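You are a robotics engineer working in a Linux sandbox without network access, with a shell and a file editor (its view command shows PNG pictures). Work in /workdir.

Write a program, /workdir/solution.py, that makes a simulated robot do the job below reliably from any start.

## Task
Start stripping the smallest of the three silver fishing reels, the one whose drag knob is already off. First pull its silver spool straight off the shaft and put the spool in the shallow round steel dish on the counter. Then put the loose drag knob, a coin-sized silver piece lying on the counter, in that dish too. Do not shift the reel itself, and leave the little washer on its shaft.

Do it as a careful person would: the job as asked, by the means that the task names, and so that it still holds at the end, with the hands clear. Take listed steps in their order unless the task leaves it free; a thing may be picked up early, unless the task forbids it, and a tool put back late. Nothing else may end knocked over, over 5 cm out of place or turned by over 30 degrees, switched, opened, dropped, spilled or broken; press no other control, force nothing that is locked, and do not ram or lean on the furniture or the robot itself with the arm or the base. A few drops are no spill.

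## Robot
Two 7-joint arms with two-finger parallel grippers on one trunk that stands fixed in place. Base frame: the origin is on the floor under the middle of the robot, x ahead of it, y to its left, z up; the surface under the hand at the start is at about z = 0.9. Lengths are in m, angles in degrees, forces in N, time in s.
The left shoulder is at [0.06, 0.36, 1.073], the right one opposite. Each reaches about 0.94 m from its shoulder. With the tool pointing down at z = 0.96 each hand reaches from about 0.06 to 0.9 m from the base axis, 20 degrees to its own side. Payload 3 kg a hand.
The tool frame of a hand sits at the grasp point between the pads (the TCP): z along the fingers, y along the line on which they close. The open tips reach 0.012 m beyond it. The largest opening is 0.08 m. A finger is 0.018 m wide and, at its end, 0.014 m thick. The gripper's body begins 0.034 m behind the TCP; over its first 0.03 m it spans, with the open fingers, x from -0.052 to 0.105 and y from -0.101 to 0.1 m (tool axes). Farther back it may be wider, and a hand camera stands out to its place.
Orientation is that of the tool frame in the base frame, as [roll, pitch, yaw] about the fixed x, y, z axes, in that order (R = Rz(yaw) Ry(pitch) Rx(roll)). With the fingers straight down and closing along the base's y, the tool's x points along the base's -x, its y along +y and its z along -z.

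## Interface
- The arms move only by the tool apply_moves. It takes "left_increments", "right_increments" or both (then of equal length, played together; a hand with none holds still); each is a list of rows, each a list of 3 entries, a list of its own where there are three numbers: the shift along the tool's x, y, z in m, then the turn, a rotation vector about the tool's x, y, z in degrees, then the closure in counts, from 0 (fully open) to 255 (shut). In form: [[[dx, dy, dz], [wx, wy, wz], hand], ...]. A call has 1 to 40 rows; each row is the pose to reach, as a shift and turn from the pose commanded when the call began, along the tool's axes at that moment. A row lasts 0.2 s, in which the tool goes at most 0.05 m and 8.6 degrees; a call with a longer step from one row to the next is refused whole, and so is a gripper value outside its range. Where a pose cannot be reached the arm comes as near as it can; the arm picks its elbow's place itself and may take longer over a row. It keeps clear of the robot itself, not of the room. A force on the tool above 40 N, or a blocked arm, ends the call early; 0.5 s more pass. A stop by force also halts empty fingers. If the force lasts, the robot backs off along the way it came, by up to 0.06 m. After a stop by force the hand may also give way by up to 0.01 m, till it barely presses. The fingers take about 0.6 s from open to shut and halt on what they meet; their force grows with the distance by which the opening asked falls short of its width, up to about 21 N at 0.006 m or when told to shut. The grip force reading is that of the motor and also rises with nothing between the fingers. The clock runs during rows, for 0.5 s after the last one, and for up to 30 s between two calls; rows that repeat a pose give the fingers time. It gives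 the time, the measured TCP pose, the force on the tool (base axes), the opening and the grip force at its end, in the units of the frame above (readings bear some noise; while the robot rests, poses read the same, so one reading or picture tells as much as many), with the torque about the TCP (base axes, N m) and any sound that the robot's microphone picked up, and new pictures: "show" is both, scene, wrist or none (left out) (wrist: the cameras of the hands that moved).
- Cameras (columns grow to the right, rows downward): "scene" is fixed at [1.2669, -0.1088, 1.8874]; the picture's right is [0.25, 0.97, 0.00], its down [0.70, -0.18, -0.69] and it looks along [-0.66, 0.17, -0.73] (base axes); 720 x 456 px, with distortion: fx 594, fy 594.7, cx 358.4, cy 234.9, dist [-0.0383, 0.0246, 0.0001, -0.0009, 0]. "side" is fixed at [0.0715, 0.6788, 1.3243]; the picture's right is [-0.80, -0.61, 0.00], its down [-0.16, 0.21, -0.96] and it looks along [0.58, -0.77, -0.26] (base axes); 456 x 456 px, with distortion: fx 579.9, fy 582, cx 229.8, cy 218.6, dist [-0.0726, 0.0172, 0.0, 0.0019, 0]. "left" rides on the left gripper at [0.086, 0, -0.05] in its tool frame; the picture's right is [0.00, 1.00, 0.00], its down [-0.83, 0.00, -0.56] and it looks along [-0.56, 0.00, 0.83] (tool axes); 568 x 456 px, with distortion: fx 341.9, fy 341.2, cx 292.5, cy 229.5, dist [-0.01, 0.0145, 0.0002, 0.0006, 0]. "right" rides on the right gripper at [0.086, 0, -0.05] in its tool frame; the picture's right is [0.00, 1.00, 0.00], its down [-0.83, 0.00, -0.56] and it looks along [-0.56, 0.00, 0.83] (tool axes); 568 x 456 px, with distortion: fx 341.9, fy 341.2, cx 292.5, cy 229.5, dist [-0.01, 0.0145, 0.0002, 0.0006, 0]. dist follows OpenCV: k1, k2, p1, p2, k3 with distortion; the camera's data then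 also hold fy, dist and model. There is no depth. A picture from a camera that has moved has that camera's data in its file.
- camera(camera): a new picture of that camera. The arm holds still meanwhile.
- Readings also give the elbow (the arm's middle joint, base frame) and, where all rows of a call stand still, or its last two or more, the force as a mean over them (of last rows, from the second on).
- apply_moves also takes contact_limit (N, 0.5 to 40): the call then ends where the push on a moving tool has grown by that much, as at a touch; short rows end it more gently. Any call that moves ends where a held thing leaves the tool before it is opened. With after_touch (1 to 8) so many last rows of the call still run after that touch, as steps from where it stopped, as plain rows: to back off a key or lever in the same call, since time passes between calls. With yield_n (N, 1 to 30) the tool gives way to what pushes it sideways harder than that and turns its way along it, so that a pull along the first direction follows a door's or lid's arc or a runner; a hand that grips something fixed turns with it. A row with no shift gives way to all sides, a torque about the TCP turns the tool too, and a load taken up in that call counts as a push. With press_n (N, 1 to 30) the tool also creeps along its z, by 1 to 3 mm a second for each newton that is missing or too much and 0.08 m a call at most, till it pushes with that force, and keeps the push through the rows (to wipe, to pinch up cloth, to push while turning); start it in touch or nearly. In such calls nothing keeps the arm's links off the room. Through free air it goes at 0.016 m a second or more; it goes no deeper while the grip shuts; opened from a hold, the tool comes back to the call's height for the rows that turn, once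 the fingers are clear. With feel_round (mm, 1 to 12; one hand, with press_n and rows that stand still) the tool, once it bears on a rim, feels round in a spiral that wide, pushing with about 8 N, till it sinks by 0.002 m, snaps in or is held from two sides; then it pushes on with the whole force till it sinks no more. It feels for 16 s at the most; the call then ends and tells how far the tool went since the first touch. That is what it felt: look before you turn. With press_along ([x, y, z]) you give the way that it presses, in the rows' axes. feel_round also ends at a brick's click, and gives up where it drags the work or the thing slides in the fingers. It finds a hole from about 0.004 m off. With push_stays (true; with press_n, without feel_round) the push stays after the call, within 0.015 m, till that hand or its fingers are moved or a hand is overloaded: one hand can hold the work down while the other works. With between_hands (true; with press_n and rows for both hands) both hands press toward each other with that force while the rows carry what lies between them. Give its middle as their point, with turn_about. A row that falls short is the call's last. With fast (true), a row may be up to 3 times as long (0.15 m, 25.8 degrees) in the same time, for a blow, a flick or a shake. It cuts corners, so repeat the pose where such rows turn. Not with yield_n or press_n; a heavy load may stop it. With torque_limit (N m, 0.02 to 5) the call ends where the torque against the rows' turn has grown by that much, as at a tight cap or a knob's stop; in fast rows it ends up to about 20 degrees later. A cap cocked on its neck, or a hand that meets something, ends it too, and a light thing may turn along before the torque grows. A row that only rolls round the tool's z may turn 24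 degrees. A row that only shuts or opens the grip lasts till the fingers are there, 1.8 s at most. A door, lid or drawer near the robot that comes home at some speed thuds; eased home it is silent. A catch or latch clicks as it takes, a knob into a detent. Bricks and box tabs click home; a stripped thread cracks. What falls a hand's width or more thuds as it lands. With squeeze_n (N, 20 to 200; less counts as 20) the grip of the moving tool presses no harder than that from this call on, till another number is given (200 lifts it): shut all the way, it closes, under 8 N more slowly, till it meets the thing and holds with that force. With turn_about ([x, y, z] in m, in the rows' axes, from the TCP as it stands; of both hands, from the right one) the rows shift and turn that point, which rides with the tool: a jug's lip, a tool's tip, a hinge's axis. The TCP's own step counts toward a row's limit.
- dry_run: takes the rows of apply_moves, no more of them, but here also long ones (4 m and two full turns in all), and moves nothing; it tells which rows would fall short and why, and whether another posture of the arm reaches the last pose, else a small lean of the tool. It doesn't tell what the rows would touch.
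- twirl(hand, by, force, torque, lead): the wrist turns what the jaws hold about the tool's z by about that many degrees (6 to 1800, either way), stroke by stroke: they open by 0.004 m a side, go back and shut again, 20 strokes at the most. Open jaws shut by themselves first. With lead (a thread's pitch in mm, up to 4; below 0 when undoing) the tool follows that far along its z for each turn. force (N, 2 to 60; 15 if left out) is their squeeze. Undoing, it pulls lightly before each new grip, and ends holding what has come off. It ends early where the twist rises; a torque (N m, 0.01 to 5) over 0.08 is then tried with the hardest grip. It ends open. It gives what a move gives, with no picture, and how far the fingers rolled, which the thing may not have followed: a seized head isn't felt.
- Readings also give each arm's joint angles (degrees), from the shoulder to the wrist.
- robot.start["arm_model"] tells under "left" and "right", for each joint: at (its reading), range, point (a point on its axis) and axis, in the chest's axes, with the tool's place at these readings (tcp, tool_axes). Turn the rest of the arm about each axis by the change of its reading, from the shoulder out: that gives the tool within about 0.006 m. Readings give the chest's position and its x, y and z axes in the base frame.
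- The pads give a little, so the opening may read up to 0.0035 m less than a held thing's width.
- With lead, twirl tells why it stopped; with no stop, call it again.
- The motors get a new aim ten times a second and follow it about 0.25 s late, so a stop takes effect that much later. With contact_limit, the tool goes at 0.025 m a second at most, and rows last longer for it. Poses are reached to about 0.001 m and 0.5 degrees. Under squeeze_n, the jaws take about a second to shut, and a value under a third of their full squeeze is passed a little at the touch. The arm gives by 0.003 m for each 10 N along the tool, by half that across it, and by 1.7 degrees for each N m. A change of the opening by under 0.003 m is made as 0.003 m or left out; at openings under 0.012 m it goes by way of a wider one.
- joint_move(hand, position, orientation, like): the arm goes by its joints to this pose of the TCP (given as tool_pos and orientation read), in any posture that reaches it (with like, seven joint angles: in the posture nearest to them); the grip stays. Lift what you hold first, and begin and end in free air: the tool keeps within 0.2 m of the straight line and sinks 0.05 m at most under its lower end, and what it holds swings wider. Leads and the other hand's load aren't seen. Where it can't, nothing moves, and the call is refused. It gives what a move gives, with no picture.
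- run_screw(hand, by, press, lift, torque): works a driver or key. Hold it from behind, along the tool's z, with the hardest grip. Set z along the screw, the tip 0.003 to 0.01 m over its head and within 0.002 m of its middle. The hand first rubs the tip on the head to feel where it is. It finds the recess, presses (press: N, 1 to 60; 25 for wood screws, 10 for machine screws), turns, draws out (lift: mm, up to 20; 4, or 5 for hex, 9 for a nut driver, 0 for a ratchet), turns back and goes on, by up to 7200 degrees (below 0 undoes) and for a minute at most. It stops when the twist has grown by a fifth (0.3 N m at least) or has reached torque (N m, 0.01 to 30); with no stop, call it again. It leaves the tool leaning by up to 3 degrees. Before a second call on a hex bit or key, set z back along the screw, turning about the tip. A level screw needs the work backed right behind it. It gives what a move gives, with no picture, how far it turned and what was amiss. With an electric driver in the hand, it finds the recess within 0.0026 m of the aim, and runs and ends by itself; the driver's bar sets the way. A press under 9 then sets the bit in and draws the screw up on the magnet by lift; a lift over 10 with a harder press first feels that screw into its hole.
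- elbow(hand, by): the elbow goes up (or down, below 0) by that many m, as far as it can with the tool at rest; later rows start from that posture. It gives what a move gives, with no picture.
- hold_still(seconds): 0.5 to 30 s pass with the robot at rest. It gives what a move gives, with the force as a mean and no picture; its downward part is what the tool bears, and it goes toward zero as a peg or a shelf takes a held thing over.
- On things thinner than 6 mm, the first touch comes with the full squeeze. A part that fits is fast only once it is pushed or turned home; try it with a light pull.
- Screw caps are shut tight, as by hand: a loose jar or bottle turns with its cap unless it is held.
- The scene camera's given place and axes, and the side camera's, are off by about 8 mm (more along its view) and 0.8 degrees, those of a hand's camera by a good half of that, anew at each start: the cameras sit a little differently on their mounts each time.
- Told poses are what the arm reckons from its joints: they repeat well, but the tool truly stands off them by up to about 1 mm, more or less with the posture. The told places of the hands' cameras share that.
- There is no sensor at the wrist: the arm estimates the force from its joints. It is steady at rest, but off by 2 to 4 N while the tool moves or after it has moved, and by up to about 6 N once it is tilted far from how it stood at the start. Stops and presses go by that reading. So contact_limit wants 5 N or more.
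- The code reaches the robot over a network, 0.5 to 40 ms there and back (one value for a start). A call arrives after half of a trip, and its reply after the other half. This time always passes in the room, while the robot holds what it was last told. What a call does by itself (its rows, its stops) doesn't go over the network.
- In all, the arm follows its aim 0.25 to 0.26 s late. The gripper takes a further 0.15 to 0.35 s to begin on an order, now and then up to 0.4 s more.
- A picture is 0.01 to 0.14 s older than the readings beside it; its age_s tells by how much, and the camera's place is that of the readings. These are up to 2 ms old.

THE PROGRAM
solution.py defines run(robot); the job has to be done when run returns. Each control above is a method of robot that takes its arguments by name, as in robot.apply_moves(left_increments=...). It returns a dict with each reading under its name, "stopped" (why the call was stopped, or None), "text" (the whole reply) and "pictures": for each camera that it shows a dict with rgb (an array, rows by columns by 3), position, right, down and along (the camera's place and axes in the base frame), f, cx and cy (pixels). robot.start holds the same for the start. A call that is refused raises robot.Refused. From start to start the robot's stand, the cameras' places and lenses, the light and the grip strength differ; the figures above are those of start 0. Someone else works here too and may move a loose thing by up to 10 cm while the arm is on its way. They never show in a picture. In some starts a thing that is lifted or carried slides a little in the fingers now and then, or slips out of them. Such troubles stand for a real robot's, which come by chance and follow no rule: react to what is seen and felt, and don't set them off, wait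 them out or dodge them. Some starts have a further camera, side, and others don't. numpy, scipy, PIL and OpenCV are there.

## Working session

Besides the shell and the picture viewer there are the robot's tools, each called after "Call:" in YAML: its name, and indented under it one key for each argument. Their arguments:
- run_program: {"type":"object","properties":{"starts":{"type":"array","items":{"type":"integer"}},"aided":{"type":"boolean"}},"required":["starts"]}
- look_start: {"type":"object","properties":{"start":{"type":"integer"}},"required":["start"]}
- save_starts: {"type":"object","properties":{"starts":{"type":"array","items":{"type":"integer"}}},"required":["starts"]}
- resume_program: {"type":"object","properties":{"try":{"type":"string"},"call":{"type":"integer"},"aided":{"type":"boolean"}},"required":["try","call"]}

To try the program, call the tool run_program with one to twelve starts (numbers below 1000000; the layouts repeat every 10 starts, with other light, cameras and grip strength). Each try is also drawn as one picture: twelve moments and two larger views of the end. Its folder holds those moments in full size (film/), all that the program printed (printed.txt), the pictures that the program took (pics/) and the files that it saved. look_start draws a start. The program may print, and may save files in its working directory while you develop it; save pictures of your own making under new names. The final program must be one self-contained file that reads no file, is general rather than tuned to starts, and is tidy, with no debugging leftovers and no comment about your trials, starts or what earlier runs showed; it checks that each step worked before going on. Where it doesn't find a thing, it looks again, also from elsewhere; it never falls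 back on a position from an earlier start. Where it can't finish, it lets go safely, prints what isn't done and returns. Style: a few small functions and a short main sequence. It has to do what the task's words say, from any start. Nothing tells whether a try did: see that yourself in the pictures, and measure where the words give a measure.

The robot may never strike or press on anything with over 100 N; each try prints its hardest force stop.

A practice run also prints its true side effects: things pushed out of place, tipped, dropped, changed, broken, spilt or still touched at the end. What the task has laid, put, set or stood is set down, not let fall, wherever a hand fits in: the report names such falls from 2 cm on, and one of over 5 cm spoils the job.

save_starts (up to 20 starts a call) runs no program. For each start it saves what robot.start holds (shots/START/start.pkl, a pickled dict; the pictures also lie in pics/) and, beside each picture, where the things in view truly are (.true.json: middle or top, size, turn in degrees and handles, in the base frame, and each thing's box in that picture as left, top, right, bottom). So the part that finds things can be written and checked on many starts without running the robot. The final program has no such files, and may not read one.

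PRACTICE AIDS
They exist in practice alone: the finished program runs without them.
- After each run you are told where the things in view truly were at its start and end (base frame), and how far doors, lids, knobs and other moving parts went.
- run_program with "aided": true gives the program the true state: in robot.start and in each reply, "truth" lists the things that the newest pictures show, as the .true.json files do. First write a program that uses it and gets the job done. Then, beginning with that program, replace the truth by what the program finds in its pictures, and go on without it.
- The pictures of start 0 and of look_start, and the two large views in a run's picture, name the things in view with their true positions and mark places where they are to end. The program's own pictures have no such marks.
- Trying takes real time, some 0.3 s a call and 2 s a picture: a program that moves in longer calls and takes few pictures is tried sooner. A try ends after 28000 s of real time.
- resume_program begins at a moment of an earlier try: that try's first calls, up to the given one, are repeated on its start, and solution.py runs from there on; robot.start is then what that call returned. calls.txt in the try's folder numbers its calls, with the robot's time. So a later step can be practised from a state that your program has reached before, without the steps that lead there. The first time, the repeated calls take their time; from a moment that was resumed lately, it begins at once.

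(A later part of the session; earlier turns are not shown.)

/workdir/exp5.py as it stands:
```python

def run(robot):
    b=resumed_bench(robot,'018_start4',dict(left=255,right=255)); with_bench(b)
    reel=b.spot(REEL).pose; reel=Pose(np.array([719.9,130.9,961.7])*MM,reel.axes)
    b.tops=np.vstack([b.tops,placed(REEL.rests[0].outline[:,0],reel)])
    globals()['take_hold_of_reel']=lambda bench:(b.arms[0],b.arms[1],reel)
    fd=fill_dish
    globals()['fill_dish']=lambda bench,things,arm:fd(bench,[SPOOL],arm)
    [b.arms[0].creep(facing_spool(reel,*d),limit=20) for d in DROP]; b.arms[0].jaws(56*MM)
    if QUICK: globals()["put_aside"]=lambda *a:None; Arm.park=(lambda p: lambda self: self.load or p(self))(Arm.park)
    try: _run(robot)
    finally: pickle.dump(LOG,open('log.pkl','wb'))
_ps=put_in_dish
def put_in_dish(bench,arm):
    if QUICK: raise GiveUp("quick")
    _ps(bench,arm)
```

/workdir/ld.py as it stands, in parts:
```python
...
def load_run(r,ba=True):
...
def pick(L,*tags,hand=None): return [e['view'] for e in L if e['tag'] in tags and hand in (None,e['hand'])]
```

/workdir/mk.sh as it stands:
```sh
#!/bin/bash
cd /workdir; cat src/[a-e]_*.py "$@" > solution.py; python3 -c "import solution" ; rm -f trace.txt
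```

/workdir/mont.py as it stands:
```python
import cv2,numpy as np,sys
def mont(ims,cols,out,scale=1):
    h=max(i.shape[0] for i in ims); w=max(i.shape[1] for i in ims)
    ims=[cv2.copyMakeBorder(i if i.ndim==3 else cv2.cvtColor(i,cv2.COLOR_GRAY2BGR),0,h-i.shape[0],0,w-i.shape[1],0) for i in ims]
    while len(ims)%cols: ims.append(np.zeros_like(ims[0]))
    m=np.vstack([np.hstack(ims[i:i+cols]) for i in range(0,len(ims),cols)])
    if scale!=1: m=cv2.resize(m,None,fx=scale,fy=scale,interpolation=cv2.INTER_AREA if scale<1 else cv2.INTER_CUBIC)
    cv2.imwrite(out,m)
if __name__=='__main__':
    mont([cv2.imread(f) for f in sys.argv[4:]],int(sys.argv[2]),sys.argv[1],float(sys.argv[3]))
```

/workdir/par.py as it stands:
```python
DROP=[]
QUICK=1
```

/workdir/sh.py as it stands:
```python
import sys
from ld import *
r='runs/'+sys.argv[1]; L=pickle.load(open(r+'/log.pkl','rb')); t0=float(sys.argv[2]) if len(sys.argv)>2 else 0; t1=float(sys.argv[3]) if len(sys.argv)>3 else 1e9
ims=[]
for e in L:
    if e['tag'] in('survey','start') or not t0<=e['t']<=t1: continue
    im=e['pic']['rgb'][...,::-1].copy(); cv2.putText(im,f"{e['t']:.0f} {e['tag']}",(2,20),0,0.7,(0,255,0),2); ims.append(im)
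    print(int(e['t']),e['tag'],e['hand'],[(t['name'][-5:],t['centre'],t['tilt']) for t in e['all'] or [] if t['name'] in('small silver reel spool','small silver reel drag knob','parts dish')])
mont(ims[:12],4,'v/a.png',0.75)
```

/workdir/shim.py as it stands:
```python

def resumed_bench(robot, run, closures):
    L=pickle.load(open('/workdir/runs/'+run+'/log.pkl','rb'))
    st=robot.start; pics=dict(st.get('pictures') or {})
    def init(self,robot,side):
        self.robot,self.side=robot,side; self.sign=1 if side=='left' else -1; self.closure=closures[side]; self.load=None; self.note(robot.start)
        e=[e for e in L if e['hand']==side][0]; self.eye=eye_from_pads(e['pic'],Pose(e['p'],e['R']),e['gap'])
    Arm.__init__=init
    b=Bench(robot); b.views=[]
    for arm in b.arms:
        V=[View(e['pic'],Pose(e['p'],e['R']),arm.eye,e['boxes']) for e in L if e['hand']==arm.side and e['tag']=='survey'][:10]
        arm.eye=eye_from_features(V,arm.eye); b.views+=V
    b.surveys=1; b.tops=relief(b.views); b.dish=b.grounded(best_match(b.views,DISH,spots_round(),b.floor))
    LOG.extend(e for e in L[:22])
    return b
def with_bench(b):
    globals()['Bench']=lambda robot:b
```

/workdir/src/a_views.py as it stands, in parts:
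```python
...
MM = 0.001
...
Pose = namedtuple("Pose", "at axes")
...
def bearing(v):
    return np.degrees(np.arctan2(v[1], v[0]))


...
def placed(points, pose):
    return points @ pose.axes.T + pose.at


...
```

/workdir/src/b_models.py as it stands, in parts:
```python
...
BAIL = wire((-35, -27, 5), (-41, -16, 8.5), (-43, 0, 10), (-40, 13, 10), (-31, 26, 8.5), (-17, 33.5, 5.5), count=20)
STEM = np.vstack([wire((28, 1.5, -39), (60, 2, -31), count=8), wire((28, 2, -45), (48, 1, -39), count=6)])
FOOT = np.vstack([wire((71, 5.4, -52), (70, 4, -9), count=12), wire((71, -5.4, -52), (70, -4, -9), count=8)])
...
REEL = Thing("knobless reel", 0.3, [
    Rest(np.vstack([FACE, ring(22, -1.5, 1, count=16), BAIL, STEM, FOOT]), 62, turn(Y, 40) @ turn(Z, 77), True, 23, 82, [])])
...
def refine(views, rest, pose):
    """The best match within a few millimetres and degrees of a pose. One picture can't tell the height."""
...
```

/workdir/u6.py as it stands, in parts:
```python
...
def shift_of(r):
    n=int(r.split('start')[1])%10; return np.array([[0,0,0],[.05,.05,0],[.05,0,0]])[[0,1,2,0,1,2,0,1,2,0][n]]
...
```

Call:
resume_program:
  try: "024_start4"
  call: 80
  aided: true

```text
start 4: the program ran to its end; ended at 170 s after 18 calls; force stops 0; side effects: reel small spool is still touched; picture: runs/026_start4/film.png
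truly, at the start (base frame, m): small silver reel middle [0.694, 0.114, 0.938], turned -103.0 degrees; small silver reel spool middle [0.722, 0.131, 0.962], turned -103.0 degrees; parts dish middle [0.473, -0.05, 0.911], turned -90.0 degrees; small silver reel drag knob middle [0.757, 0.035, 0.906], turned -90.0 degrees; medium silver reel drag knob middle [0.773, -0.131, 0.99], turned -129.0 degrees; crumpled tissue middle [0.665, -0.222, 0.912], its own corners [[0.686, -0.151, 0.911], [0.731, -0.171, 0.914], [0.639, -0.288, 0.9], [0.619, -0.294, 0.91]], 20% lying open; medium silver reel spool middle [0.766, -0.146, 0.97], turned -129.0 degrees; large silver reel bail middle [0.748, -0.29, 0.996], turned to -0.0 degrees (shut 0.0, open 118.0); medium silver reel rotor middle [0.761, -0.159, 0.953], turned to -0.0 degrees (shut 0.0, open 360.0); large silver reel drag knob middle [0.777, -0.266, 1.005], turned -115.0 degrees; medium silver reel bail middle [0.788, -0.158, 0.979], turned to -0.0 degrees (shut 0.0, open 118.0); bronze reel bail middle [0.701, 0.398, 1.0], turned to -0.0 degrees (shut 0.0, open 118.0); bronze reel drag knob middle [0.678, 0.428, 1.002], turned -93.0 degrees; medium silver reel middle [0.73, -0.149, 0.943], turned -129.0 degrees; bronze reel spool middle [0.682, 0.41, 0.98], turned -93.0 degrees; large silver reel spool middle [0.775, -0.285, 0.982], turned -115.0 degrees
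truly, at the end (base frame, m): small silver reel middle [0.693, 0.112, 0.938], turned -105.0 degrees; small silver reel spool middle [0.578, 0.187, 0.984], turned -141.0 degrees; parts dish middle [0.473, -0.05, 0.911], turned -90.0 degrees; small silver reel drag knob middle [0.757, 0.035, 0.906], turned -90.0 degrees; small silver reel washer middle [0.721, 0.126, 0.96], turned -105.0 degrees; small silver reel rotor middle [0.721, 0.115, 0.946], turned to 1.3 degrees (shut 0.0, open 360.0); small silver reel bail middle [0.741, 0.139, 0.959], turned to -0.0 degrees (shut 0.0, open 118.0); small silver reel crank middle [0.727, 0.132, 0.913], turned to 0.3 degrees (shut 0.0, open 360.0); small silver reel grip middle [0.738, 0.173, 0.913], turned to -9.7 degrees (shut 0.0, open 360.0); small silver reel anti-reverse switch middle [0.74, 0.099, 0.934], turned to -22.0 degrees (shut -22.0, open 22.0); bronze reel middle [0.648, 0.382, 0.949], turned -93.0 degrees; bronze reel rotor middle [0.686, 0.394, 0.96], turned to -0.0 degrees (shut 0.0, open 360.0); bronze reel anti-reverse switch middle [0.714, 0.378, 0.944], turned to -22.0 degrees (shut -22.0, open 22.0); bronze reel bail middle [0.701, 0.398, 1.0], turned to -0.0 degrees (shut 0.0, open 118.0); bronze reel spool middle [0.682, 0.41, 0.98], turned -93.0 degrees; bronze reel drag knob middle [0.678, 0.428, 1.002], turned -93.0 degrees
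truly, parts that move: large silver reel bail turns from 0 (shut) to 118 (open) degrees: -0 at the start, -0 to -0 on the way, -0 at the end; medium silver reel rotor turns from 0 (shut) to 360 (open) degrees: -0 at the start, -0 to -0 on the way, -0 at the end; medium silver reel bail turns from 0 (shut) to 118 (open) degrees: -0 at the start, -0 to -0 on the way, -0 at the end; bronze reel bail turns from 0 (shut) to 118 (open) degrees: -0 at the start, -0 to -0 on the way, -0 at the end; small silver reel bail turns from 0 (shut) to 118 (open) degrees: -0 at the start, -0 to -0 on the way, -0 at the end; small silver reel rotor turns from 0 (shut) to 360 (open) degrees: 1.3 at the start, 0.9 to 2.6 on the way, 1.3 at the end; small silver reel anti-reverse switch turns from -22 (shut) to 22 (open) degrees: -22 at the start, -22 to -22 on the way, -22 at the end; small silver reel crank turns from 0 (shut) to 360 (open) degrees: 0.2 at the start, 0.2 to 0.5 on the way, 0.3 at the end
Not done: quick. Not seen in the dish: spool and drag knob.
```

```bash
cd /workdir && cat runs/026_start4/trace.txt | cut -c1-130; python3 sh.py 026_start4
```

```text
124 best_match dish 20 0.62@[473.2 -49.8 896.8]z1 
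124 best_match knobless reel 20 0.44@[721.7 131.9 961.2]az94 
147 spool_on_shaft [722.1 156.9 967.2]y-6 
156 shut left 0.0429 [722.3 161.2 972.9]y77
156 load [-0. -0. 27.] [-0.  0. -1.]
159 draw_spool True 
168 load [-0.  0. 27.] [ 0.  0. -1.]
168 take_aside None 
146 spool_on_shaft left [('spool', [0.722, 0.156, 0.968], 43), (' knob', [0.757, 0.035, 0.906], 0)]
147 spool_on_shaft left [('spool', [0.722, 0.156, 0.968], 43), (' knob', [0.757, 0.035, 0.906], 0)]
167 take_aside left [('spool', [0.579, 0.186, 0.984], 4), (' knob', [0.757, 0.035, 0.906], 0)]
```

```bash
cd /workdir && python3 - <<'E'
from ld import *
for r in ['021_start0','021_start4','021_start7','021_start3']:
    L=load_run('runs/'+r); print(r)
    last=None
    for e in L:
        T={t['name']:t for t in e['all'] or []}; q=T.get('small silver reel')
        if q and (q['centre'],q['yaw'],q['tilt'])!=last: last=(q['centre'],q['yaw'],q['tilt']); print('  ',int(e.get('t',0)),e['tag'],last)
    R=REEL.rests[0]; A=pick(L,'steady_reel')[:4]; B=pick(L,'spool_on_shaft')
    from u6 import REELAX,shift_of
    p=Pose(np.array([0.672,0.0805,0.962])+shift_of(r),REELAX)
    for V in(A,B):
        f=refine(V,R,p); print('  ',f'{f.score:.2f}',f.pose.at*1e3,round(bearing(f.pose.axes[:,2]),1),'foot',placed(np.array([71.5,0,-13])*MM,f.pose)*1e3)
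    bare=R._replace(outline=np.vstack([BAIL,STEM,FOOT])); S=[e['view'] for e in L if e['tag']=='survey']
    for V in (S[:20],S[20:40],S[-20:]):
        f=refine(V,bare,p); print('   bare',f'{f.score:.2f}',f.pose.at*1e3,round(bearing(f.pose.axes[:,2]),1))
E
```

```text
021_start0
   0 start ([0.644, 0.064, 0.938], -103.0, 40)
   86 steady_reel ([0.643, 0.064, 0.938], -103.0, 40)
   113 take_aside ([0.643, 0.061, 0.938], -107.0, 40)
   406 sight_dish ([0.642, 0.062, 0.938], -107.0, 40)
   0.51 [671.5   80.95 961.74] 95.0 foot [601.79  79.15 941.26]
   0.48 [670.5   80.88 961.88] 94.2 foot [600.78  79.99 941.4 ]
   bare 0.49 [670.06  80.67 961.75] 95.7
   bare 0.45 [670.88  74.94 962.06] 89.7
   bare 0.43 [669.16  75.44 961.94] 89.9
021_start4
   0 start ([0.694, 0.114, 0.938], -103.0, 40)
   86 steady_reel ([0.693, 0.114, 0.938], -103.0, 40)
   89 spool_on_shaft ([0.693, 0.114, 0.938], -104.0, 40)
   114 take_aside ([0.693, 0.113, 0.938], -105.0, 40)
   0.51 [721.24 130.94 962.21] 93.6 foot [651.51 130.83 941.74]
   0.47 [720.04 129.96 962.08] 90.6 foot [650.4  133.51 941.61]
   bare 0.48 [720.81 130.72 960.56] 95.3
   bare 0.49 [721.44 128.05 958.65] 90.9
   bare 0.50 [718.75 129.17 960.72] 94.1
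021_start7
   0 start ([0.694, 0.114, 0.938], -103.0, 40)
   86 steady_reel ([0.693, 0.114, 0.938], -103.0, 40)
   116 take_aside ([0.692, 0.113, 0.938], -105.0, 40)
   0.51 [721.46 130.74 961.28] 94.7 foot [651.75 129.31 940.8 ]
   0.45 [720.55 130.46 961.27] 96.3 foot [650.91 127.05 940.8 ]
   bare 0.51 [720.92 129.36 960.64] 94.0
   bare 0.50 [718.45 127.89 961.01] 92.8
   bare 0.51 [719.08 128.53 960.82] 93.0
021_start3
   0 start ([0.644, 0.064, 0.938], -103.0, 40)
   89 steady_reel ([0.643, 0.064, 0.938], -103.0, 40)
   118 take_aside ([0.642, 0.063, 0.938], -105.0, 40)
   0.50 [671.55  80.77 961.72] 95.1 foot [601.85  78.78 941.25]
   0.43 [670.1   80.19 961.57] 93.8 foot [600.37  79.83 941.09]
   bare 0.47 [671.4   80.41 959.96] 94.7
   bare 0.48 [668.1   78.22 961.48] 93.9
   bare 0.46 [668.41  78.47 960.95] 93.2
```

```bash
cd /workdir && printf "DROP=[]\nQUICK=0\n" > par.py; ./mk.sh devlog.py shim.py exp5.py par.py
```

```text
(no output)
```

Call:
resume_program:
  try: "022_start4"
  call: 81
  aided: true

```text
start 4: the program ran to its end; ended at 326 s after 123 calls; force stops 0; side effects: none; picture: runs/027_start4/film.png
truly, at the start (base frame, m): small silver reel middle [0.694, 0.114, 0.938], turned -103.0 degrees; small silver reel spool middle [0.722, 0.131, 0.962], turned -103.0 degrees; parts dish middle [0.473, -0.05, 0.911], turned -90.0 degrees; small silver reel drag knob middle [0.757, 0.035, 0.906], turned -90.0 degrees; medium silver reel drag knob middle [0.773, -0.131, 0.99], turned -129.0 degrees; crumpled tissue middle [0.665, -0.222, 0.912], its own corners [[0.686, -0.151, 0.911], [0.731, -0.171, 0.914], [0.639, -0.288, 0.9], [0.619, -0.294, 0.91]], 20% lying open; medium silver reel spool middle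 [0.766, -0.146, 0.97], turned -129.0 degrees; large silver reel bail middle [0.748, -0.29, 0.996], turned to -0.0 degrees (shut 0.0, open 118.0); medium silver reel rotor middle [0.761, -0.159, 0.953], turned to -0.0 degrees (shut 0.0, open 360.0); large silver reel drag knob middle [0.777, -0.266, 1.005], turned -115.0 degrees; medium silver reel bail middle [0.788, -0.158, 0.979], turned to -0.0 degrees (shut 0.0, open 118.0); bronze reel bail middle [0.701, 0.398, 1.0], turned to -0.0 degrees (shut 0.0, open 118.0); bronze reel drag knob middle [0.678, 0.428, 1.002], turned -93.0 degrees; medium silver reel middle [0.73, -0.149, 0.943], turned -129.0 degrees; bronze reel spool middle [0.682, 0.41, 0.98], turned -93.0 degrees; large silver reel spool middle [0.775, -0.285, 0.982], turned -115.0 degrees
truly, at the end (base frame, m): small silver reel middle [0.693, 0.113, 0.938], turned -104.0 degrees; small silver reel spool middle [0.483, -0.03, 0.925], turned 128.0 degrees; parts dish middle [0.473, -0.05, 0.911], turned -90.0 degrees; small silver reel drag knob middle [0.757, 0.035, 0.906], turned -90.0 degrees; bronze reel drag knob middle [0.678, 0.428, 1.002], turned -93.0 degrees; bronze reel spool middle [0.682, 0.41, 0.98], turned -93.0 degrees; bronze reel bail middle [0.701, 0.398, 1.0], turned to -0.0 degrees (shut 0.0, open 118.0); bronze reel rotor middle [0.686, 0.394, 0.96], turned to -0.0 degrees (shut 0.0, open 360.0); bronze reel middle [0.648, 0.382, 0.949], turned -93.0 degrees; bronze reel anti-reverse switch middle [0.714, 0.378, 0.944], turned to -22.0 degrees (shut -22.0, open 22.0); bronze reel crank middle [0.688, 0.417, 0.917], turned to -0.0 degrees (shut 0.0, open 360.0); large silver reel bail middle [0.748, -0.29, 0.996], turned to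 -0.0 degrees (shut 0.0, open 118.0); bronze reel grip middle [0.691, 0.471, 0.917], turned to 0.0 degrees (shut 0.0, open 360.0); crumpled tissue middle [0.665, -0.222, 0.912], its own corners [[0.686, -0.151, 0.911], [0.731, -0.171, 0.914], [0.639, -0.288, 0.9], [0.619, -0.294, 0.91]], 20% lying open; pen middle [0.71, -0.41, 0.904], turned -145.0 degrees; large silver reel drag knob middle [0.777, -0.266, 1.005], turned -115.0 degrees
truly, parts that move: large silver reel bail turns from 0 (shut) to 118 (open) degrees: -0 at the start, -0 to -0 on the way, -0 at the end; medium silver reel rotor turns from 0 (shut) to 360 (open) degrees: -0 at the start, -0 to -0 on the way, -0 at the end; medium silver reel bail turns from 0 (shut) to 118 (open) degrees: -0 at the start, -0 to -0 on the way, -0 at the end; bronze reel bail turns from 0 (shut) to 118 (open) degrees: -0 at the start, -0 to -0 on the way, -0 at the end; small silver reel bail turns from 0 (shut) to 118 (open) degrees: -0 at the start, -0 to -0 on the way, -0 at the end; small silver reel rotor turns from 0 (shut) to 360 (open) degrees: 1.3 at the start, 1.3 to 5.8 on the way, 2.2 at the end; small silver reel crank turns from 0 (shut) to 360 (open) degrees: 0.2 at the start, 0.2 to 1.1 on the way, 0.4 at the end; small silver reel anti-reverse switch turns from -22 (shut) to 22 (open) degrees: -22 at the start, -22 to -22 on the way, -22 at the end
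```

```bash
cd /workdir && cat runs/027_start4/trace.txt | cut -c1-130; python3 sh.py 027_start4
```

```text
124 best_match dish 20 0.62@[473.2 -49.8 896.8]z1 
124 best_match knobless reel 20 0.44@[721.7 131.9 961.2]az94 
149 spool_on_shaft None 
205 best_match dish 20 0.66@[473.7 -49.9 896.6]z1 
205 best_match spool 20 0.26@[682.2 188.3 920.2]az-139 
205 plan_grasp left w38 -48.96800000000002 0 
236 still_there spool 3 0.29@[683.1 187.  919.2]az-138 
236 still_there spool 1 0.32@[683.1 187.  919.2]az-138 
241 shut left 0.0374 [682.6 186.6 940. ]y-48
241 pick_up spool left 
241 plan_set_down [484.2 -31.7 944. ]y-48 
245 carry z [969, 969, 969, 969, 969, 969, 969, 969, 969, 969, 969, 969, 969, 969, 969, 969, 969, 969]
245 still_there dish 1 0.64@[473.5 -48.7 900. ]z1 
247 still_there dish 1 0.59@[473.2 -48.8 900. ]z1 
248 still_there dish 1 0.57@[473.2 -49.  900. ]z1 
251 touch [484.  -32.  945.2]y-48
300 best_match dish 20 0.65@[474.1 -50.8 897.2]z1 
300 best_match spool 20 0.29@[483.3 -30.5 921.3]az-138 
148 spool_on_shaft left [('spool', [0.682, 0.187, 0.921], 89), (' knob', [0.757, 0.035, 0.906], 0)]
149 spool_on_shaft left [('spool', [0.682, 0.187, 0.921], 89), (' knob', [0.757, 0.035, 0.906], 0)]
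233 pick_up left [('spool', [0.682, 0.187, 0.921], 89), (' dish', [0.473, -0.05, 0.911], 0), (' knob', [0.757, 0.035, 0.906], 0)]
234 pick_up left [('spool', [0.682, 0.187, 0.921], 89), (' dish', [0.473, -0.05, 0.911], 0), (' knob', [0.757, 0.035, 0.906], 0)]
235 pick_up left [('spool', [0.682, 0.187, 0.921], 89), (' dish', [0.473, -0.05, 0.911], 0), (' knob', [0.757, 0.035, 0.906], 0)]
245 sight_dish left [('spool', [0.484, -0.03, 0.951], 92), (' dish', [0.473, -0.05, 0.911], 0), (' knob', [0.757, 0.035, 0.906], 0)]
246 <genexpr> left [('spool', [0.483, -0.03, 0.945], 92), (' dish', [0.473, -0.05, 0.911], 0), (' knob', [0.757, 0.035, 0.906], 0)]
247 <genexpr> left [('spool', [0.484, -0.03, 0.938], 92), (' dish', [0.473, -0.05, 0.911], 0), (' knob', [0.757, 0.035, 0.906], 0)]
```

View /workdir/v/a.png

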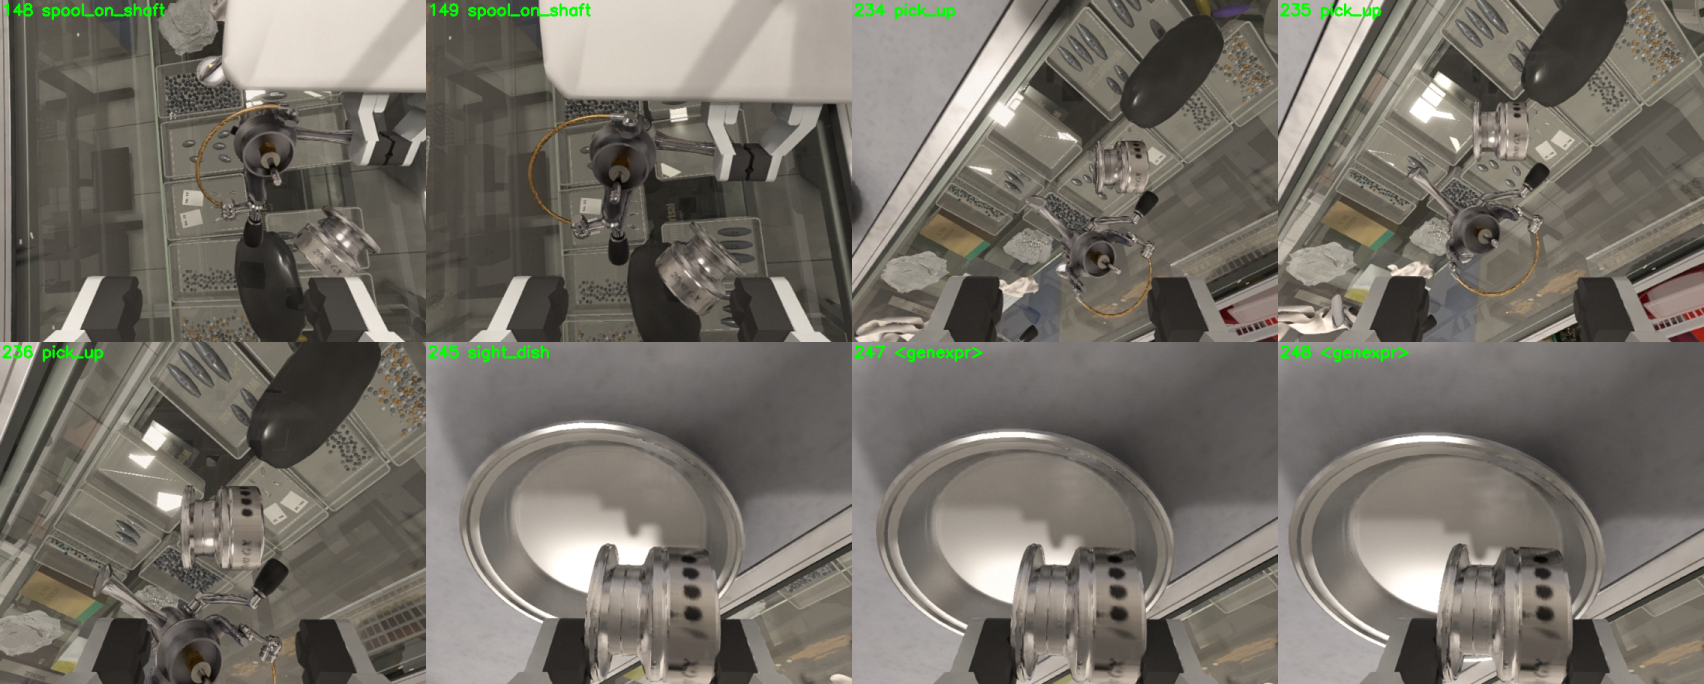

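```bash
cd /workdir; cat mk.sh; wc -l src/*.py; cat src/a_views.py src/b_models.py
```

```text
#!/bin/bash
cd /workdir; cat src/[a-e]_*.py "$@" > solution.py; python3 -c "import solution" ; rm -f trace.txt
  187 src/a_views.py
  161 src/b_models.py
   83 src/c_relief.py
  119 src/d_arm.py
  391 src/e_bench.py
  941 total
"""Pull the spool off the knobless fishing reel, then put spool and drag knob in the steel dish.

Things are found by matching their edges, given as curves in space, to several pictures of the
hand cameras at once. Lengths are in metres unless they are multiplied by MM.
"""
import itertools
from collections import namedtuple

import cv2
import numpy as np
from scipy import ndimage
from scipy.optimize import least_squares
from scipy.spatial import cKDTree
from scipy.spatial.transform import Rotation

MM = 0.001
X, Y, Z = np.eye(3)
COUNTER = 0.9                                     # nominal height of the counter
AREA = np.array([[0.2, -0.56], [0.92, 0.56]])     # what the hands can reach of it

Pose = namedtuple("Pose", "at axes")
EYE = Pose(np.array([0.086, 0.0, -0.05]),         # a hand camera's nominal pose in the tool frame
           np.array([[0.0, -0.8266, -0.5628], [1.0, 0.0, 0.0], [0.0, -0.5628, 0.8266]]))


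class GiveUp(Exception):
    """The job cannot be carried on."""


# ---------------------------------------------------------------- geometry

def unit(v):
    return np.asarray(v, float) / np.linalg.norm(v, axis=-1, keepdims=True)


def frame(z, towards):
    """Axes with the given z, and x as near to `towards` as can be."""
    y = unit(np.cross(z, towards))
    return np.column_stack([np.cross(y, unit(z)), y, unit(z)])


def turn(axis, degrees):
    return Rotation.from_rotvec(np.multiply.outer(degrees, axis), degrees=True).as_matrix()


def bearing(v):
    return np.degrees(np.arctan2(v[1], v[0]))


def grid(*ranges):
    return np.stack(np.meshgrid(*ranges, indexing="ij"), -1).reshape(-1, len(ranges))


def placed(points, pose):
    return points @ pose.axes.T + pose.at


def climb(score, start, span, rounds, steps=5, shrink=0.6):
    """Maximise a score over ever finer grids."""
    best, span = np.array(start, float), np.array(span, float)
    offsets = grid(*[np.linspace(-1, 1, steps) if s else [0.0] for s in span])
    for i in range(rounds):
        trials = best + offsets * span * shrink ** i
        scores = score(trials)
        best = trials[scores.argmax()]
    return best, scores.max()


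# ---------------------------------------------------------------- pictures

def finger_boxes(gap):
    """Opposite corners of boxes round both fingers, in the tool frame."""
    parts = np.array([[[-9, 0, -9], [9, 14, 12]], [[-11, 0, -22], [11, 21, -9]], [[-11, 0, -34], [11, 26, -22]]]) * MM
    one = parts + Y * gap / 2
    return np.concatenate([one, one * [1, -1, 1]])


def sample(image, pixels):
    flat = pixels.reshape(-1, 2).astype(np.float32)
    padded = np.pad(flat, ((0, -len(flat) % 1024), (0, 0))).reshape(-1, 1024, 2)
    values = cv2.remap(image, padded, None, cv2.INTER_LINEAR).reshape(-1, *image.shape[2:])
    return values[:len(flat)].reshape(pixels.shape[:-1] + image.shape[2:])


class View:
    """An undistorted hand camera picture. `eye` is the camera's pose and `boxes` hide parts, both in the tool frame."""

    def __init__(self, picture, tool, eye, boxes):
        self.tool = tool
        self.mount(eye)
        self.lens = np.array([[picture["f"], 0, picture["cx"]], [0, picture["fy"], picture["cy"]], [0, 0, 1]])
        self.size = picture["rgb"].shape[1::-1]
        maps = cv2.initUndistortRectifyMap(self.lens, np.array(picture["dist"]), None, self.lens, self.size, cv2.CV_32F)
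        self.rgb = cv2.remap(picture["rgb"], *maps, cv2.INTER_CUBIC, borderMode=cv2.BORDER_REPLICATE)
        self.light = np.log(cv2.cvtColor(self.rgb, cv2.COLOR_RGB2GRAY).astype(np.float32) + 20)
        clear = np.ones(self.light.shape, np.uint8)
        for box in boxes:
            outline = cv2.convexHull(self.project(placed(grid(*box.T), tool)).round().astype(np.int32))
            cv2.fillConvexPoly(clear, outline, 0)
        self.clear = cv2.erode(clear, np.ones((7, 7), np.uint8), borderValue=0).astype(np.float32)
        self.fields = {}

    def mount(self, eye):
        self.origin, self.axes = placed(eye.at, self.tool), self.tool.axes @ eye.axes

    def rays(self, pixels):
        return unit(np.column_stack([pixels, np.ones(len(pixels))]) @ np.linalg.inv(self.lens).T @ self.axes.T)

    def project(self, points):
        q = (points - self.origin) @ (self.axes @ self.lens.T)
        return q[..., :2] / np.maximum(q[..., 2:], MM)

    def heading(self, points, tangents):
        """Pixels of points on a curve, and the curve's direction there as a unit complex number."""
        matrix = (self.axes @ self.lens.T).astype(np.float32)
        q, d = (points - self.origin.astype(np.float32)) @ matrix, tangents @ matrix
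        pixels = q[..., :2] / np.maximum(q[..., 2:], MM)
        along = d[..., :2] - pixels * d[..., 2:]
        along = along[..., 0] + 1j * along[..., 1]
        return pixels, along / (abs(along) + 1e-6)

    def slope(self, blur):
        smooth = cv2.GaussianBlur(self.light, (0, 0), blur)
        return np.dstack([cv2.Sobel(smooth, -1, 1, 0), cv2.Sobel(smooth, -1, 0, 1)]) / 8

    def edges(self, distance, blur):
        """Per pixel: the edge's direction as a double angle, smeared by `blur` at that distance, and if it is in sight."""
        zoom = max(1, round(0.4 / distance) / 2)
        spread = round(2 * blur * self.lens[0, 0] / distance) / 2
        if (zoom, spread) not in self.fields:
            gx, gy = zoom * self.slope(0.7 * zoom).transpose(2, 0, 1)
            field = np.dstack([gy * gy - gx * gx, -2 * gx * gy]) / (gx * gx + gy * gy + 0.04 ** 2)[..., None]
            if spread:
                field = cv2.GaussianBlur(field, (0, 0), spread)
            self.fields[zoom, spread] = np.dstack([field * self.clear[..., None], self.clear])
        return self.fields[zoom, spread]


def eye_from_pads(picture, tool, gap):
    """How the camera sits on its mount, from where the edges of the dark finger pads appear."""
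    view = View(picture, tool, EYE, [])
    ends = np.array([[[8.8, 9.0, 11], [8.8, 9.0, -4]], [[8, 8.4, -4.2], [-8, 8.4, -4.2]]]) * MM + Y * gap / 2
    ends = np.concatenate([ends, ends[:, ::-1] * [1, -1, 1]])
    points = placed(np.vstack([np.linspace(a, b, 13)[2:-2] for a, b in ends]), tool)
    along = view.heading(points, np.repeat(ends[:, 1] - ends[:, 0], 9, 0) @ tool.axes.T)[1]
    seen = (points - view.origin) @ view.axes

    def contrast(blur):
        slope = view.slope(blur)

        def score(mounts):
            q = (seen - mounts[:, None, :3]) @ turn(Z, mounts[:, 3]) @ view.lens.T
            g = sample(slope, q[..., :2] / q[..., 2:])
            rise = g[..., 0] * along.imag - g[..., 1] * along.real
            return (np.sign(rise) * np.sqrt(abs(rise))).mean(1)
        return score

    rough, _ = climb(contrast(2.0), np.zeros(4), [15 * MM, 15 * MM, 24 * MM, 0], rounds=1, steps=35)
    fine, _ = climb(contrast(1.0), rough, [MM, MM, MM, 0.9], rounds=8)
    return Pose(placed(fine[:3], EYE), EYE.axes @ turn(Z, fine[3]))


def eye_from_features(views, eye):
    """Swing a camera about the finger pads until the rays to features that its pictures share meet."""
    sift, matcher = cv2.SIFT_create(contrastThreshold=0.02), cv2.BFMatcher()
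    features = {v: sift.detectAndCompute(cv2.cvtColor(v.rgb, cv2.COLOR_RGB2GRAY), v.clear.astype(np.uint8)) for v in views}
    pairs = []
    for a, b in itertools.combinations([v for v in views if len(features[v][0]) > 20], 2):
        (points_a, looks_a), (points_b, looks_b) = features[a], features[b]
        good = [m for m, rival in matcher.knnMatch(looks_a, looks_b, k=2) if m.distance < 0.7 * rival.distance]
        if len(good) > 15 and np.linalg.norm(a.origin - b.origin) > 0.03:
            pairs.append((a, b, [points_a[m.queryIdx].pt for m in good], [points_b[m.trainIdx].pt for m in good]))

    def swung(spin):
        return Pose(turn(spin, 1) @ eye.at, turn(spin, 1) @ eye.axes)

    def misses(spin):
        for view in views:
            view.mount(swung(spin))
        return np.concatenate([spin] + [a.lens[0, 0] * (unit(np.cross(b.origin - a.origin, a.rays(p))) * b.rays(q)).sum(1)
                                        for a, b, p, q in pairs])

    spin = np.zeros(3)
    for tolerance in (2.0, 0.5):
        spin = least_squares(misses, spin, loss="cauchy", f_scale=tolerance).x
    misses(spin)
    return swung(spin)


# ---------------------------------------------------------------- shapes
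# An outline is an array of edge samples: a point, the edge's direction, the side from which it shows.

def ring(radius, height, out=0.0, up=0.0, count=24):
    """A circle about z (mm) that shows from its outside, from above, or (neither given) from anywhere."""
    radial = turn(Z, np.linspace(0, 360, count, endpoint=False)) @ X
    return np.stack([(radius * radial + height * Z) * MM, np.cross(Z, radial), out * radial + up * Z], 1)


def flank(radius, height):
    """Lines along z round a cylinder (mm): its contour, and the streaks that shiny metal shows."""
    samples = ring(radius, height, out=1)
    samples[:, 1] = Z
    return samples


def wire(*corners, count):
    """A line through corners (mm) that shows from anywhere."""
    steps = np.linspace(0, len(corners) - 1, count)
    points = np.column_stack([np.interp(steps, range(len(corners)), c) for c in np.transpose(corners)]) * MM
    return np.stack([points, unit(np.gradient(points, axis=0)), 0 * points], 1)


FACE = np.vstack([ring(2.8, 14.7, up=1, count=8), ring(11.2, 15, up=1), ring(15.3, 17, up=1), ring(21.8, 16, 1, 1.5)])
SKIRT = np.vstack([ring(3, -2, up=-1, count=8), ring(20.6, -18.3, up=-1), ring(22.2, -18.7, 1, -1.5)])
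WAIST = np.vstack([ring(21.8, 13.5, 1), ring(21.7, -1.5, 1)])
SPOOL_SIDES = np.vstack([ring(15.3, 17, up=1), ring(21.8, 13.5, 1), ring(21.5, -1, 1), ring(22, -19.5, 1, -1.5),
                         flank(22.3, -8), flank(22.3, -16), flank(13, 7)])
# The reel's frame sits in the middle of its spool: x towards the foot, y away from the crank, z along the shaft.
BAIL = wire((-35, -27, 5), (-41, -16, 8.5), (-43, 0, 10), (-40, 13, 10), (-31, 26, 8.5), (-17, 33.5, 5.5), count=20)
STEM = np.vstack([wire((28, 1.5, -39), (60, 2, -31), count=8), wire((28, 2, -45), (48, 1, -39), count=6)])
FOOT = np.vstack([wire((71, 5.4, -52), (70, 4, -9), count=12), wire((71, -5.4, -52), (70, -4, -9), count=8)])

KNOB_TOP = np.vstack([ring(13.6, 3.3, count=32), ring(13.3, 0, 1)])
KNOB_BOTTOM = np.vstack([ring(13.4, 0, count=32), ring(13.6, 3.3, 1), ring(2.4, 0, count=8)])

# A grip on a thing at yaw 0: where the fingertips go (mm, from the counter under its origin),
# the bearings of the lines they may close along, and the thing's width there (mm).
Grip = namedtuple("Grip", "tips bearings width")
# A way to rest on the counter: the origin's height (mm), the axes at yaw 0, whether yaw shows,
# the radius and the top (mm) of the room taken up, and the grips.
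Rest = namedtuple("Rest", "outline height axes directed radius top grips")
Thing = namedtuple("Thing", "name least_score rests")
Found = namedtuple("Found", "score pose rest")

LEVEL, OVERTURNED, ANY_WAY = np.eye(3), turn(X, 180), range(0, 180, 10)
DISH = Thing("dish", 0.4, [
    Rest(np.vstack([ring(63, 18, count=32), ring(56.5, 18, count=32), ring(49.2, 2)]), 0, LEVEL, False, 63, 20, [])])
DISH_WALL = np.vstack([ring(r, h, count=72) for r, h in ((52, 9), (56, 19), (63, 20))])[:, 0]
DISH_FLOOR, DISH_FLOOR_RADIUS = 4 * MM, 50 * MM
REEL = Thing("knobless reel", 0.3, [
    Rest(np.vstack([FACE, ring(22, -1.5, 1, count=16), BAIL, STEM, FOOT]), 62, turn(Y, 40) @ turn(Z, 77), True, 23, 82, [])])
SPOOL = Thing("spool", 0.25, [
    Rest(np.vstack([FACE, WAIST, ring(22.2, -19, 1)]), 19, LEVEL, False, 23, 38, [Grip((0, 0, 13), ANY_WAY, 43)]),
    Rest(np.vstack([SKIRT, WAIST, ring(21.6, 17, 1)]), 19, OVERTURNED, False, 23, 38, [Grip((0, 0, 13), ANY_WAY, 43)]),
    Rest(SPOOL_SIDES, 22, turn(Y, 91), True, 26, 45, [Grip((-10, 0, 10), [90], 44), Grip((0, 0, 28), [0], 38)])])
KNOB = Thing("drag knob", 0.42, [
    Rest(KNOB_TOP, 0, LEVEL, False, 14, 12, [Grip((0, 0, 0), ANY_WAY, 27)]),
    Rest(KNOB_BOTTOM, 12, OVERTURNED, False, 14, 12, [Grip((0, 0, 0), ANY_WAY, 27)]),
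    Rest(KNOB_BOTTOM, 11, turn(X, 145), True, 14, 19, [Grip((0, -1, 0), [0], 27)])])


# ---------------------------------------------------------------- matching

def agreement(views, outline, places, axes, blur):
    """How well an outline lies on the pictures' edges at each place (with its axes), from -1 to 1.

    The outline's mean direction doesn't count, or plain parallel lines would match.
    """
    turned = (outline @ np.swapaxes(axes, -1, -2)[..., None, :, :]).astype(np.float32)
    points = turned[..., 0, :] + places[:, None].astype(np.float32)
    total, seen = np.zeros((2, len(places)))
    for view in views:
        sight = (view.origin - places).astype(np.float32)
        shows = (turned[..., 2, :] @ sight[..., None])[..., 0] >= 0
        pixels, along = view.heading(points, turned[..., 1, :])
        edge = sample(view.edges(np.linalg.norm(sight.mean(0)), blur), pixels) * shows[..., None]
        along *= along
        count = edge[..., 2].sum(1) + 1e-3
        mean = (along * edge[..., 2]).sum(1) / count
        along -= mean[:, None]
        total += (edge[..., 0] * along.real + edge[..., 1] * along.imag).sum(1)
        seen += count * (1 - abs(mean) ** 2)
    return total / np.maximum(seen, 0.35 * len(outline) * min(len(views), 4))


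def scan(views, outline, places, axes, blur):
    """The agreement at very many places."""
    parts = np.array_split(places, len(places) // 1000 + 1)
    return np.concatenate([agreement(views, outline, part, axes, blur) for part in parts])


def refine(views, rest, pose):
    """The best match within a few millimetres and degrees of a pose. One picture can't tell the height."""
    def moved(steps):
        return pose.at + steps[..., :3] * MM, turn(Z, steps[..., 3]) @ pose.axes

    step, span = np.zeros(4), np.array([3, 3, 2.5 * (len(views) > 1), 6 * (rest.directed and len(views) > 1)])
    for blur, share in ((1.2 * MM, 1), (0.5 * MM, 0.25)):
        step, score = climb(lambda s: agreement(views, rest.outline, *moved(s), blur) - (s[:, 2] / 25) ** 2,
                            step, span * share, rounds=4)
    return Found(score, Pose(*moved(step)), rest)


def is_bright(views, point):
    """Whether what lies at a point is about as light as its pictures, as silver is and black plastic isn't."""
    patch = point + ring(5, 0)[:, 0]
    tones = [sample(v.light, v.project(patch)).mean() - np.median(v.light)
             for v in views if sample(v.clear, v.project(patch)).min() > 0.9]
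    return bool(tones) and np.median(tones) > -0.4


def search(views, rest, spots, floor):
    """The few best matches of a silver thing that rests in this way at one of the spots (x, y)."""
    places = np.column_stack([spots, np.full(len(spots), floor + rest.height * MM)])
    attitudes = turn(Z, np.arange(0, 360, 10) if rest.directed else [0]) @ rest.axes
    scores = np.array([scan(views, rest.outline[::2], places, axes, 1.6 * MM) for axes in attitudes])
    matches = []
    while len(matches) < 5 and scores.max() > 0:
        attitude, spot = np.unravel_index(scores.argmax(), scores.shape)
        matches.append(refine(views, rest, Pose(places[spot], attitudes[attitude])))
        scores[:, np.linalg.norm(places - places[spot], axis=1) < 5 * MM] = 0
    return [match for match in matches if rest.radius > 15 or is_bright(views, match.pose.at)]


def best_match(views, thing, spots, floor):
    """The thing, resting in any of its ways at one of the spots, or None."""
    matches = [match for rest in thing.rests if len(spots) for match in search(views, rest, spots, floor)]
    return max((m for m in matches if m.score >= thing.least_score), key=lambda m: m.score, default=None)


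def loose_spool(views, pose, *ranges):
    """The spool's pose, or None, among shifts (x, y, z in mm) and tilts (about x, y) from a pose."""
    def moved(steps):
        return placed(steps[..., :3] * MM, pose), pose.axes @ turn(steps[..., 3:] @ [X, Y], 1)

    def polished(step):
        for blur, share in ((1.2 * MM, 1), (0.5 * MM, 0.25)):
            step, score = climb(lambda s: agreement(views, outline, *moved(s), blur),
                                step, np.array([2, 2, 2, 5, 5]) * share, rounds=5, steps=3, shrink=0.75)
        return score, step

    outline, steps = SPOOL.rests[0].outline, grid(*ranges)
    scores = np.concatenate([agreement(views, outline[::2], *moved(part), 2 * MM) for part in np.array_split(steps, 50)])
    score, step = max(map(polished, steps[np.argsort(scores)[-6:]]), key=lambda match: match[0])
    return Pose(*moved(step)) if score > 0.38 else None


def spots_round(point=AREA[0], reach=np.inf):
    """Places on a 3 mm grid over the counter within reach of a point."""
    spots = grid(*[np.arange(a, b, 3 * MM) for a, b in AREA.T])
    return spots[np.linalg.norm(spots - point[:2], axis=1) < reach]


def spots_like_disc(views, radius, height):
    """The places over the counter that look most like a disc of this radius (mm) at about this height."""
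    spots = spots_round()
    scores = scan(views, ring(radius, 0, count=16), np.insert(spots, 2, height, 1), LEVEL, 2.5 * MM)
    return spots[np.sort(np.argsort(scores)[-1500:])]
```

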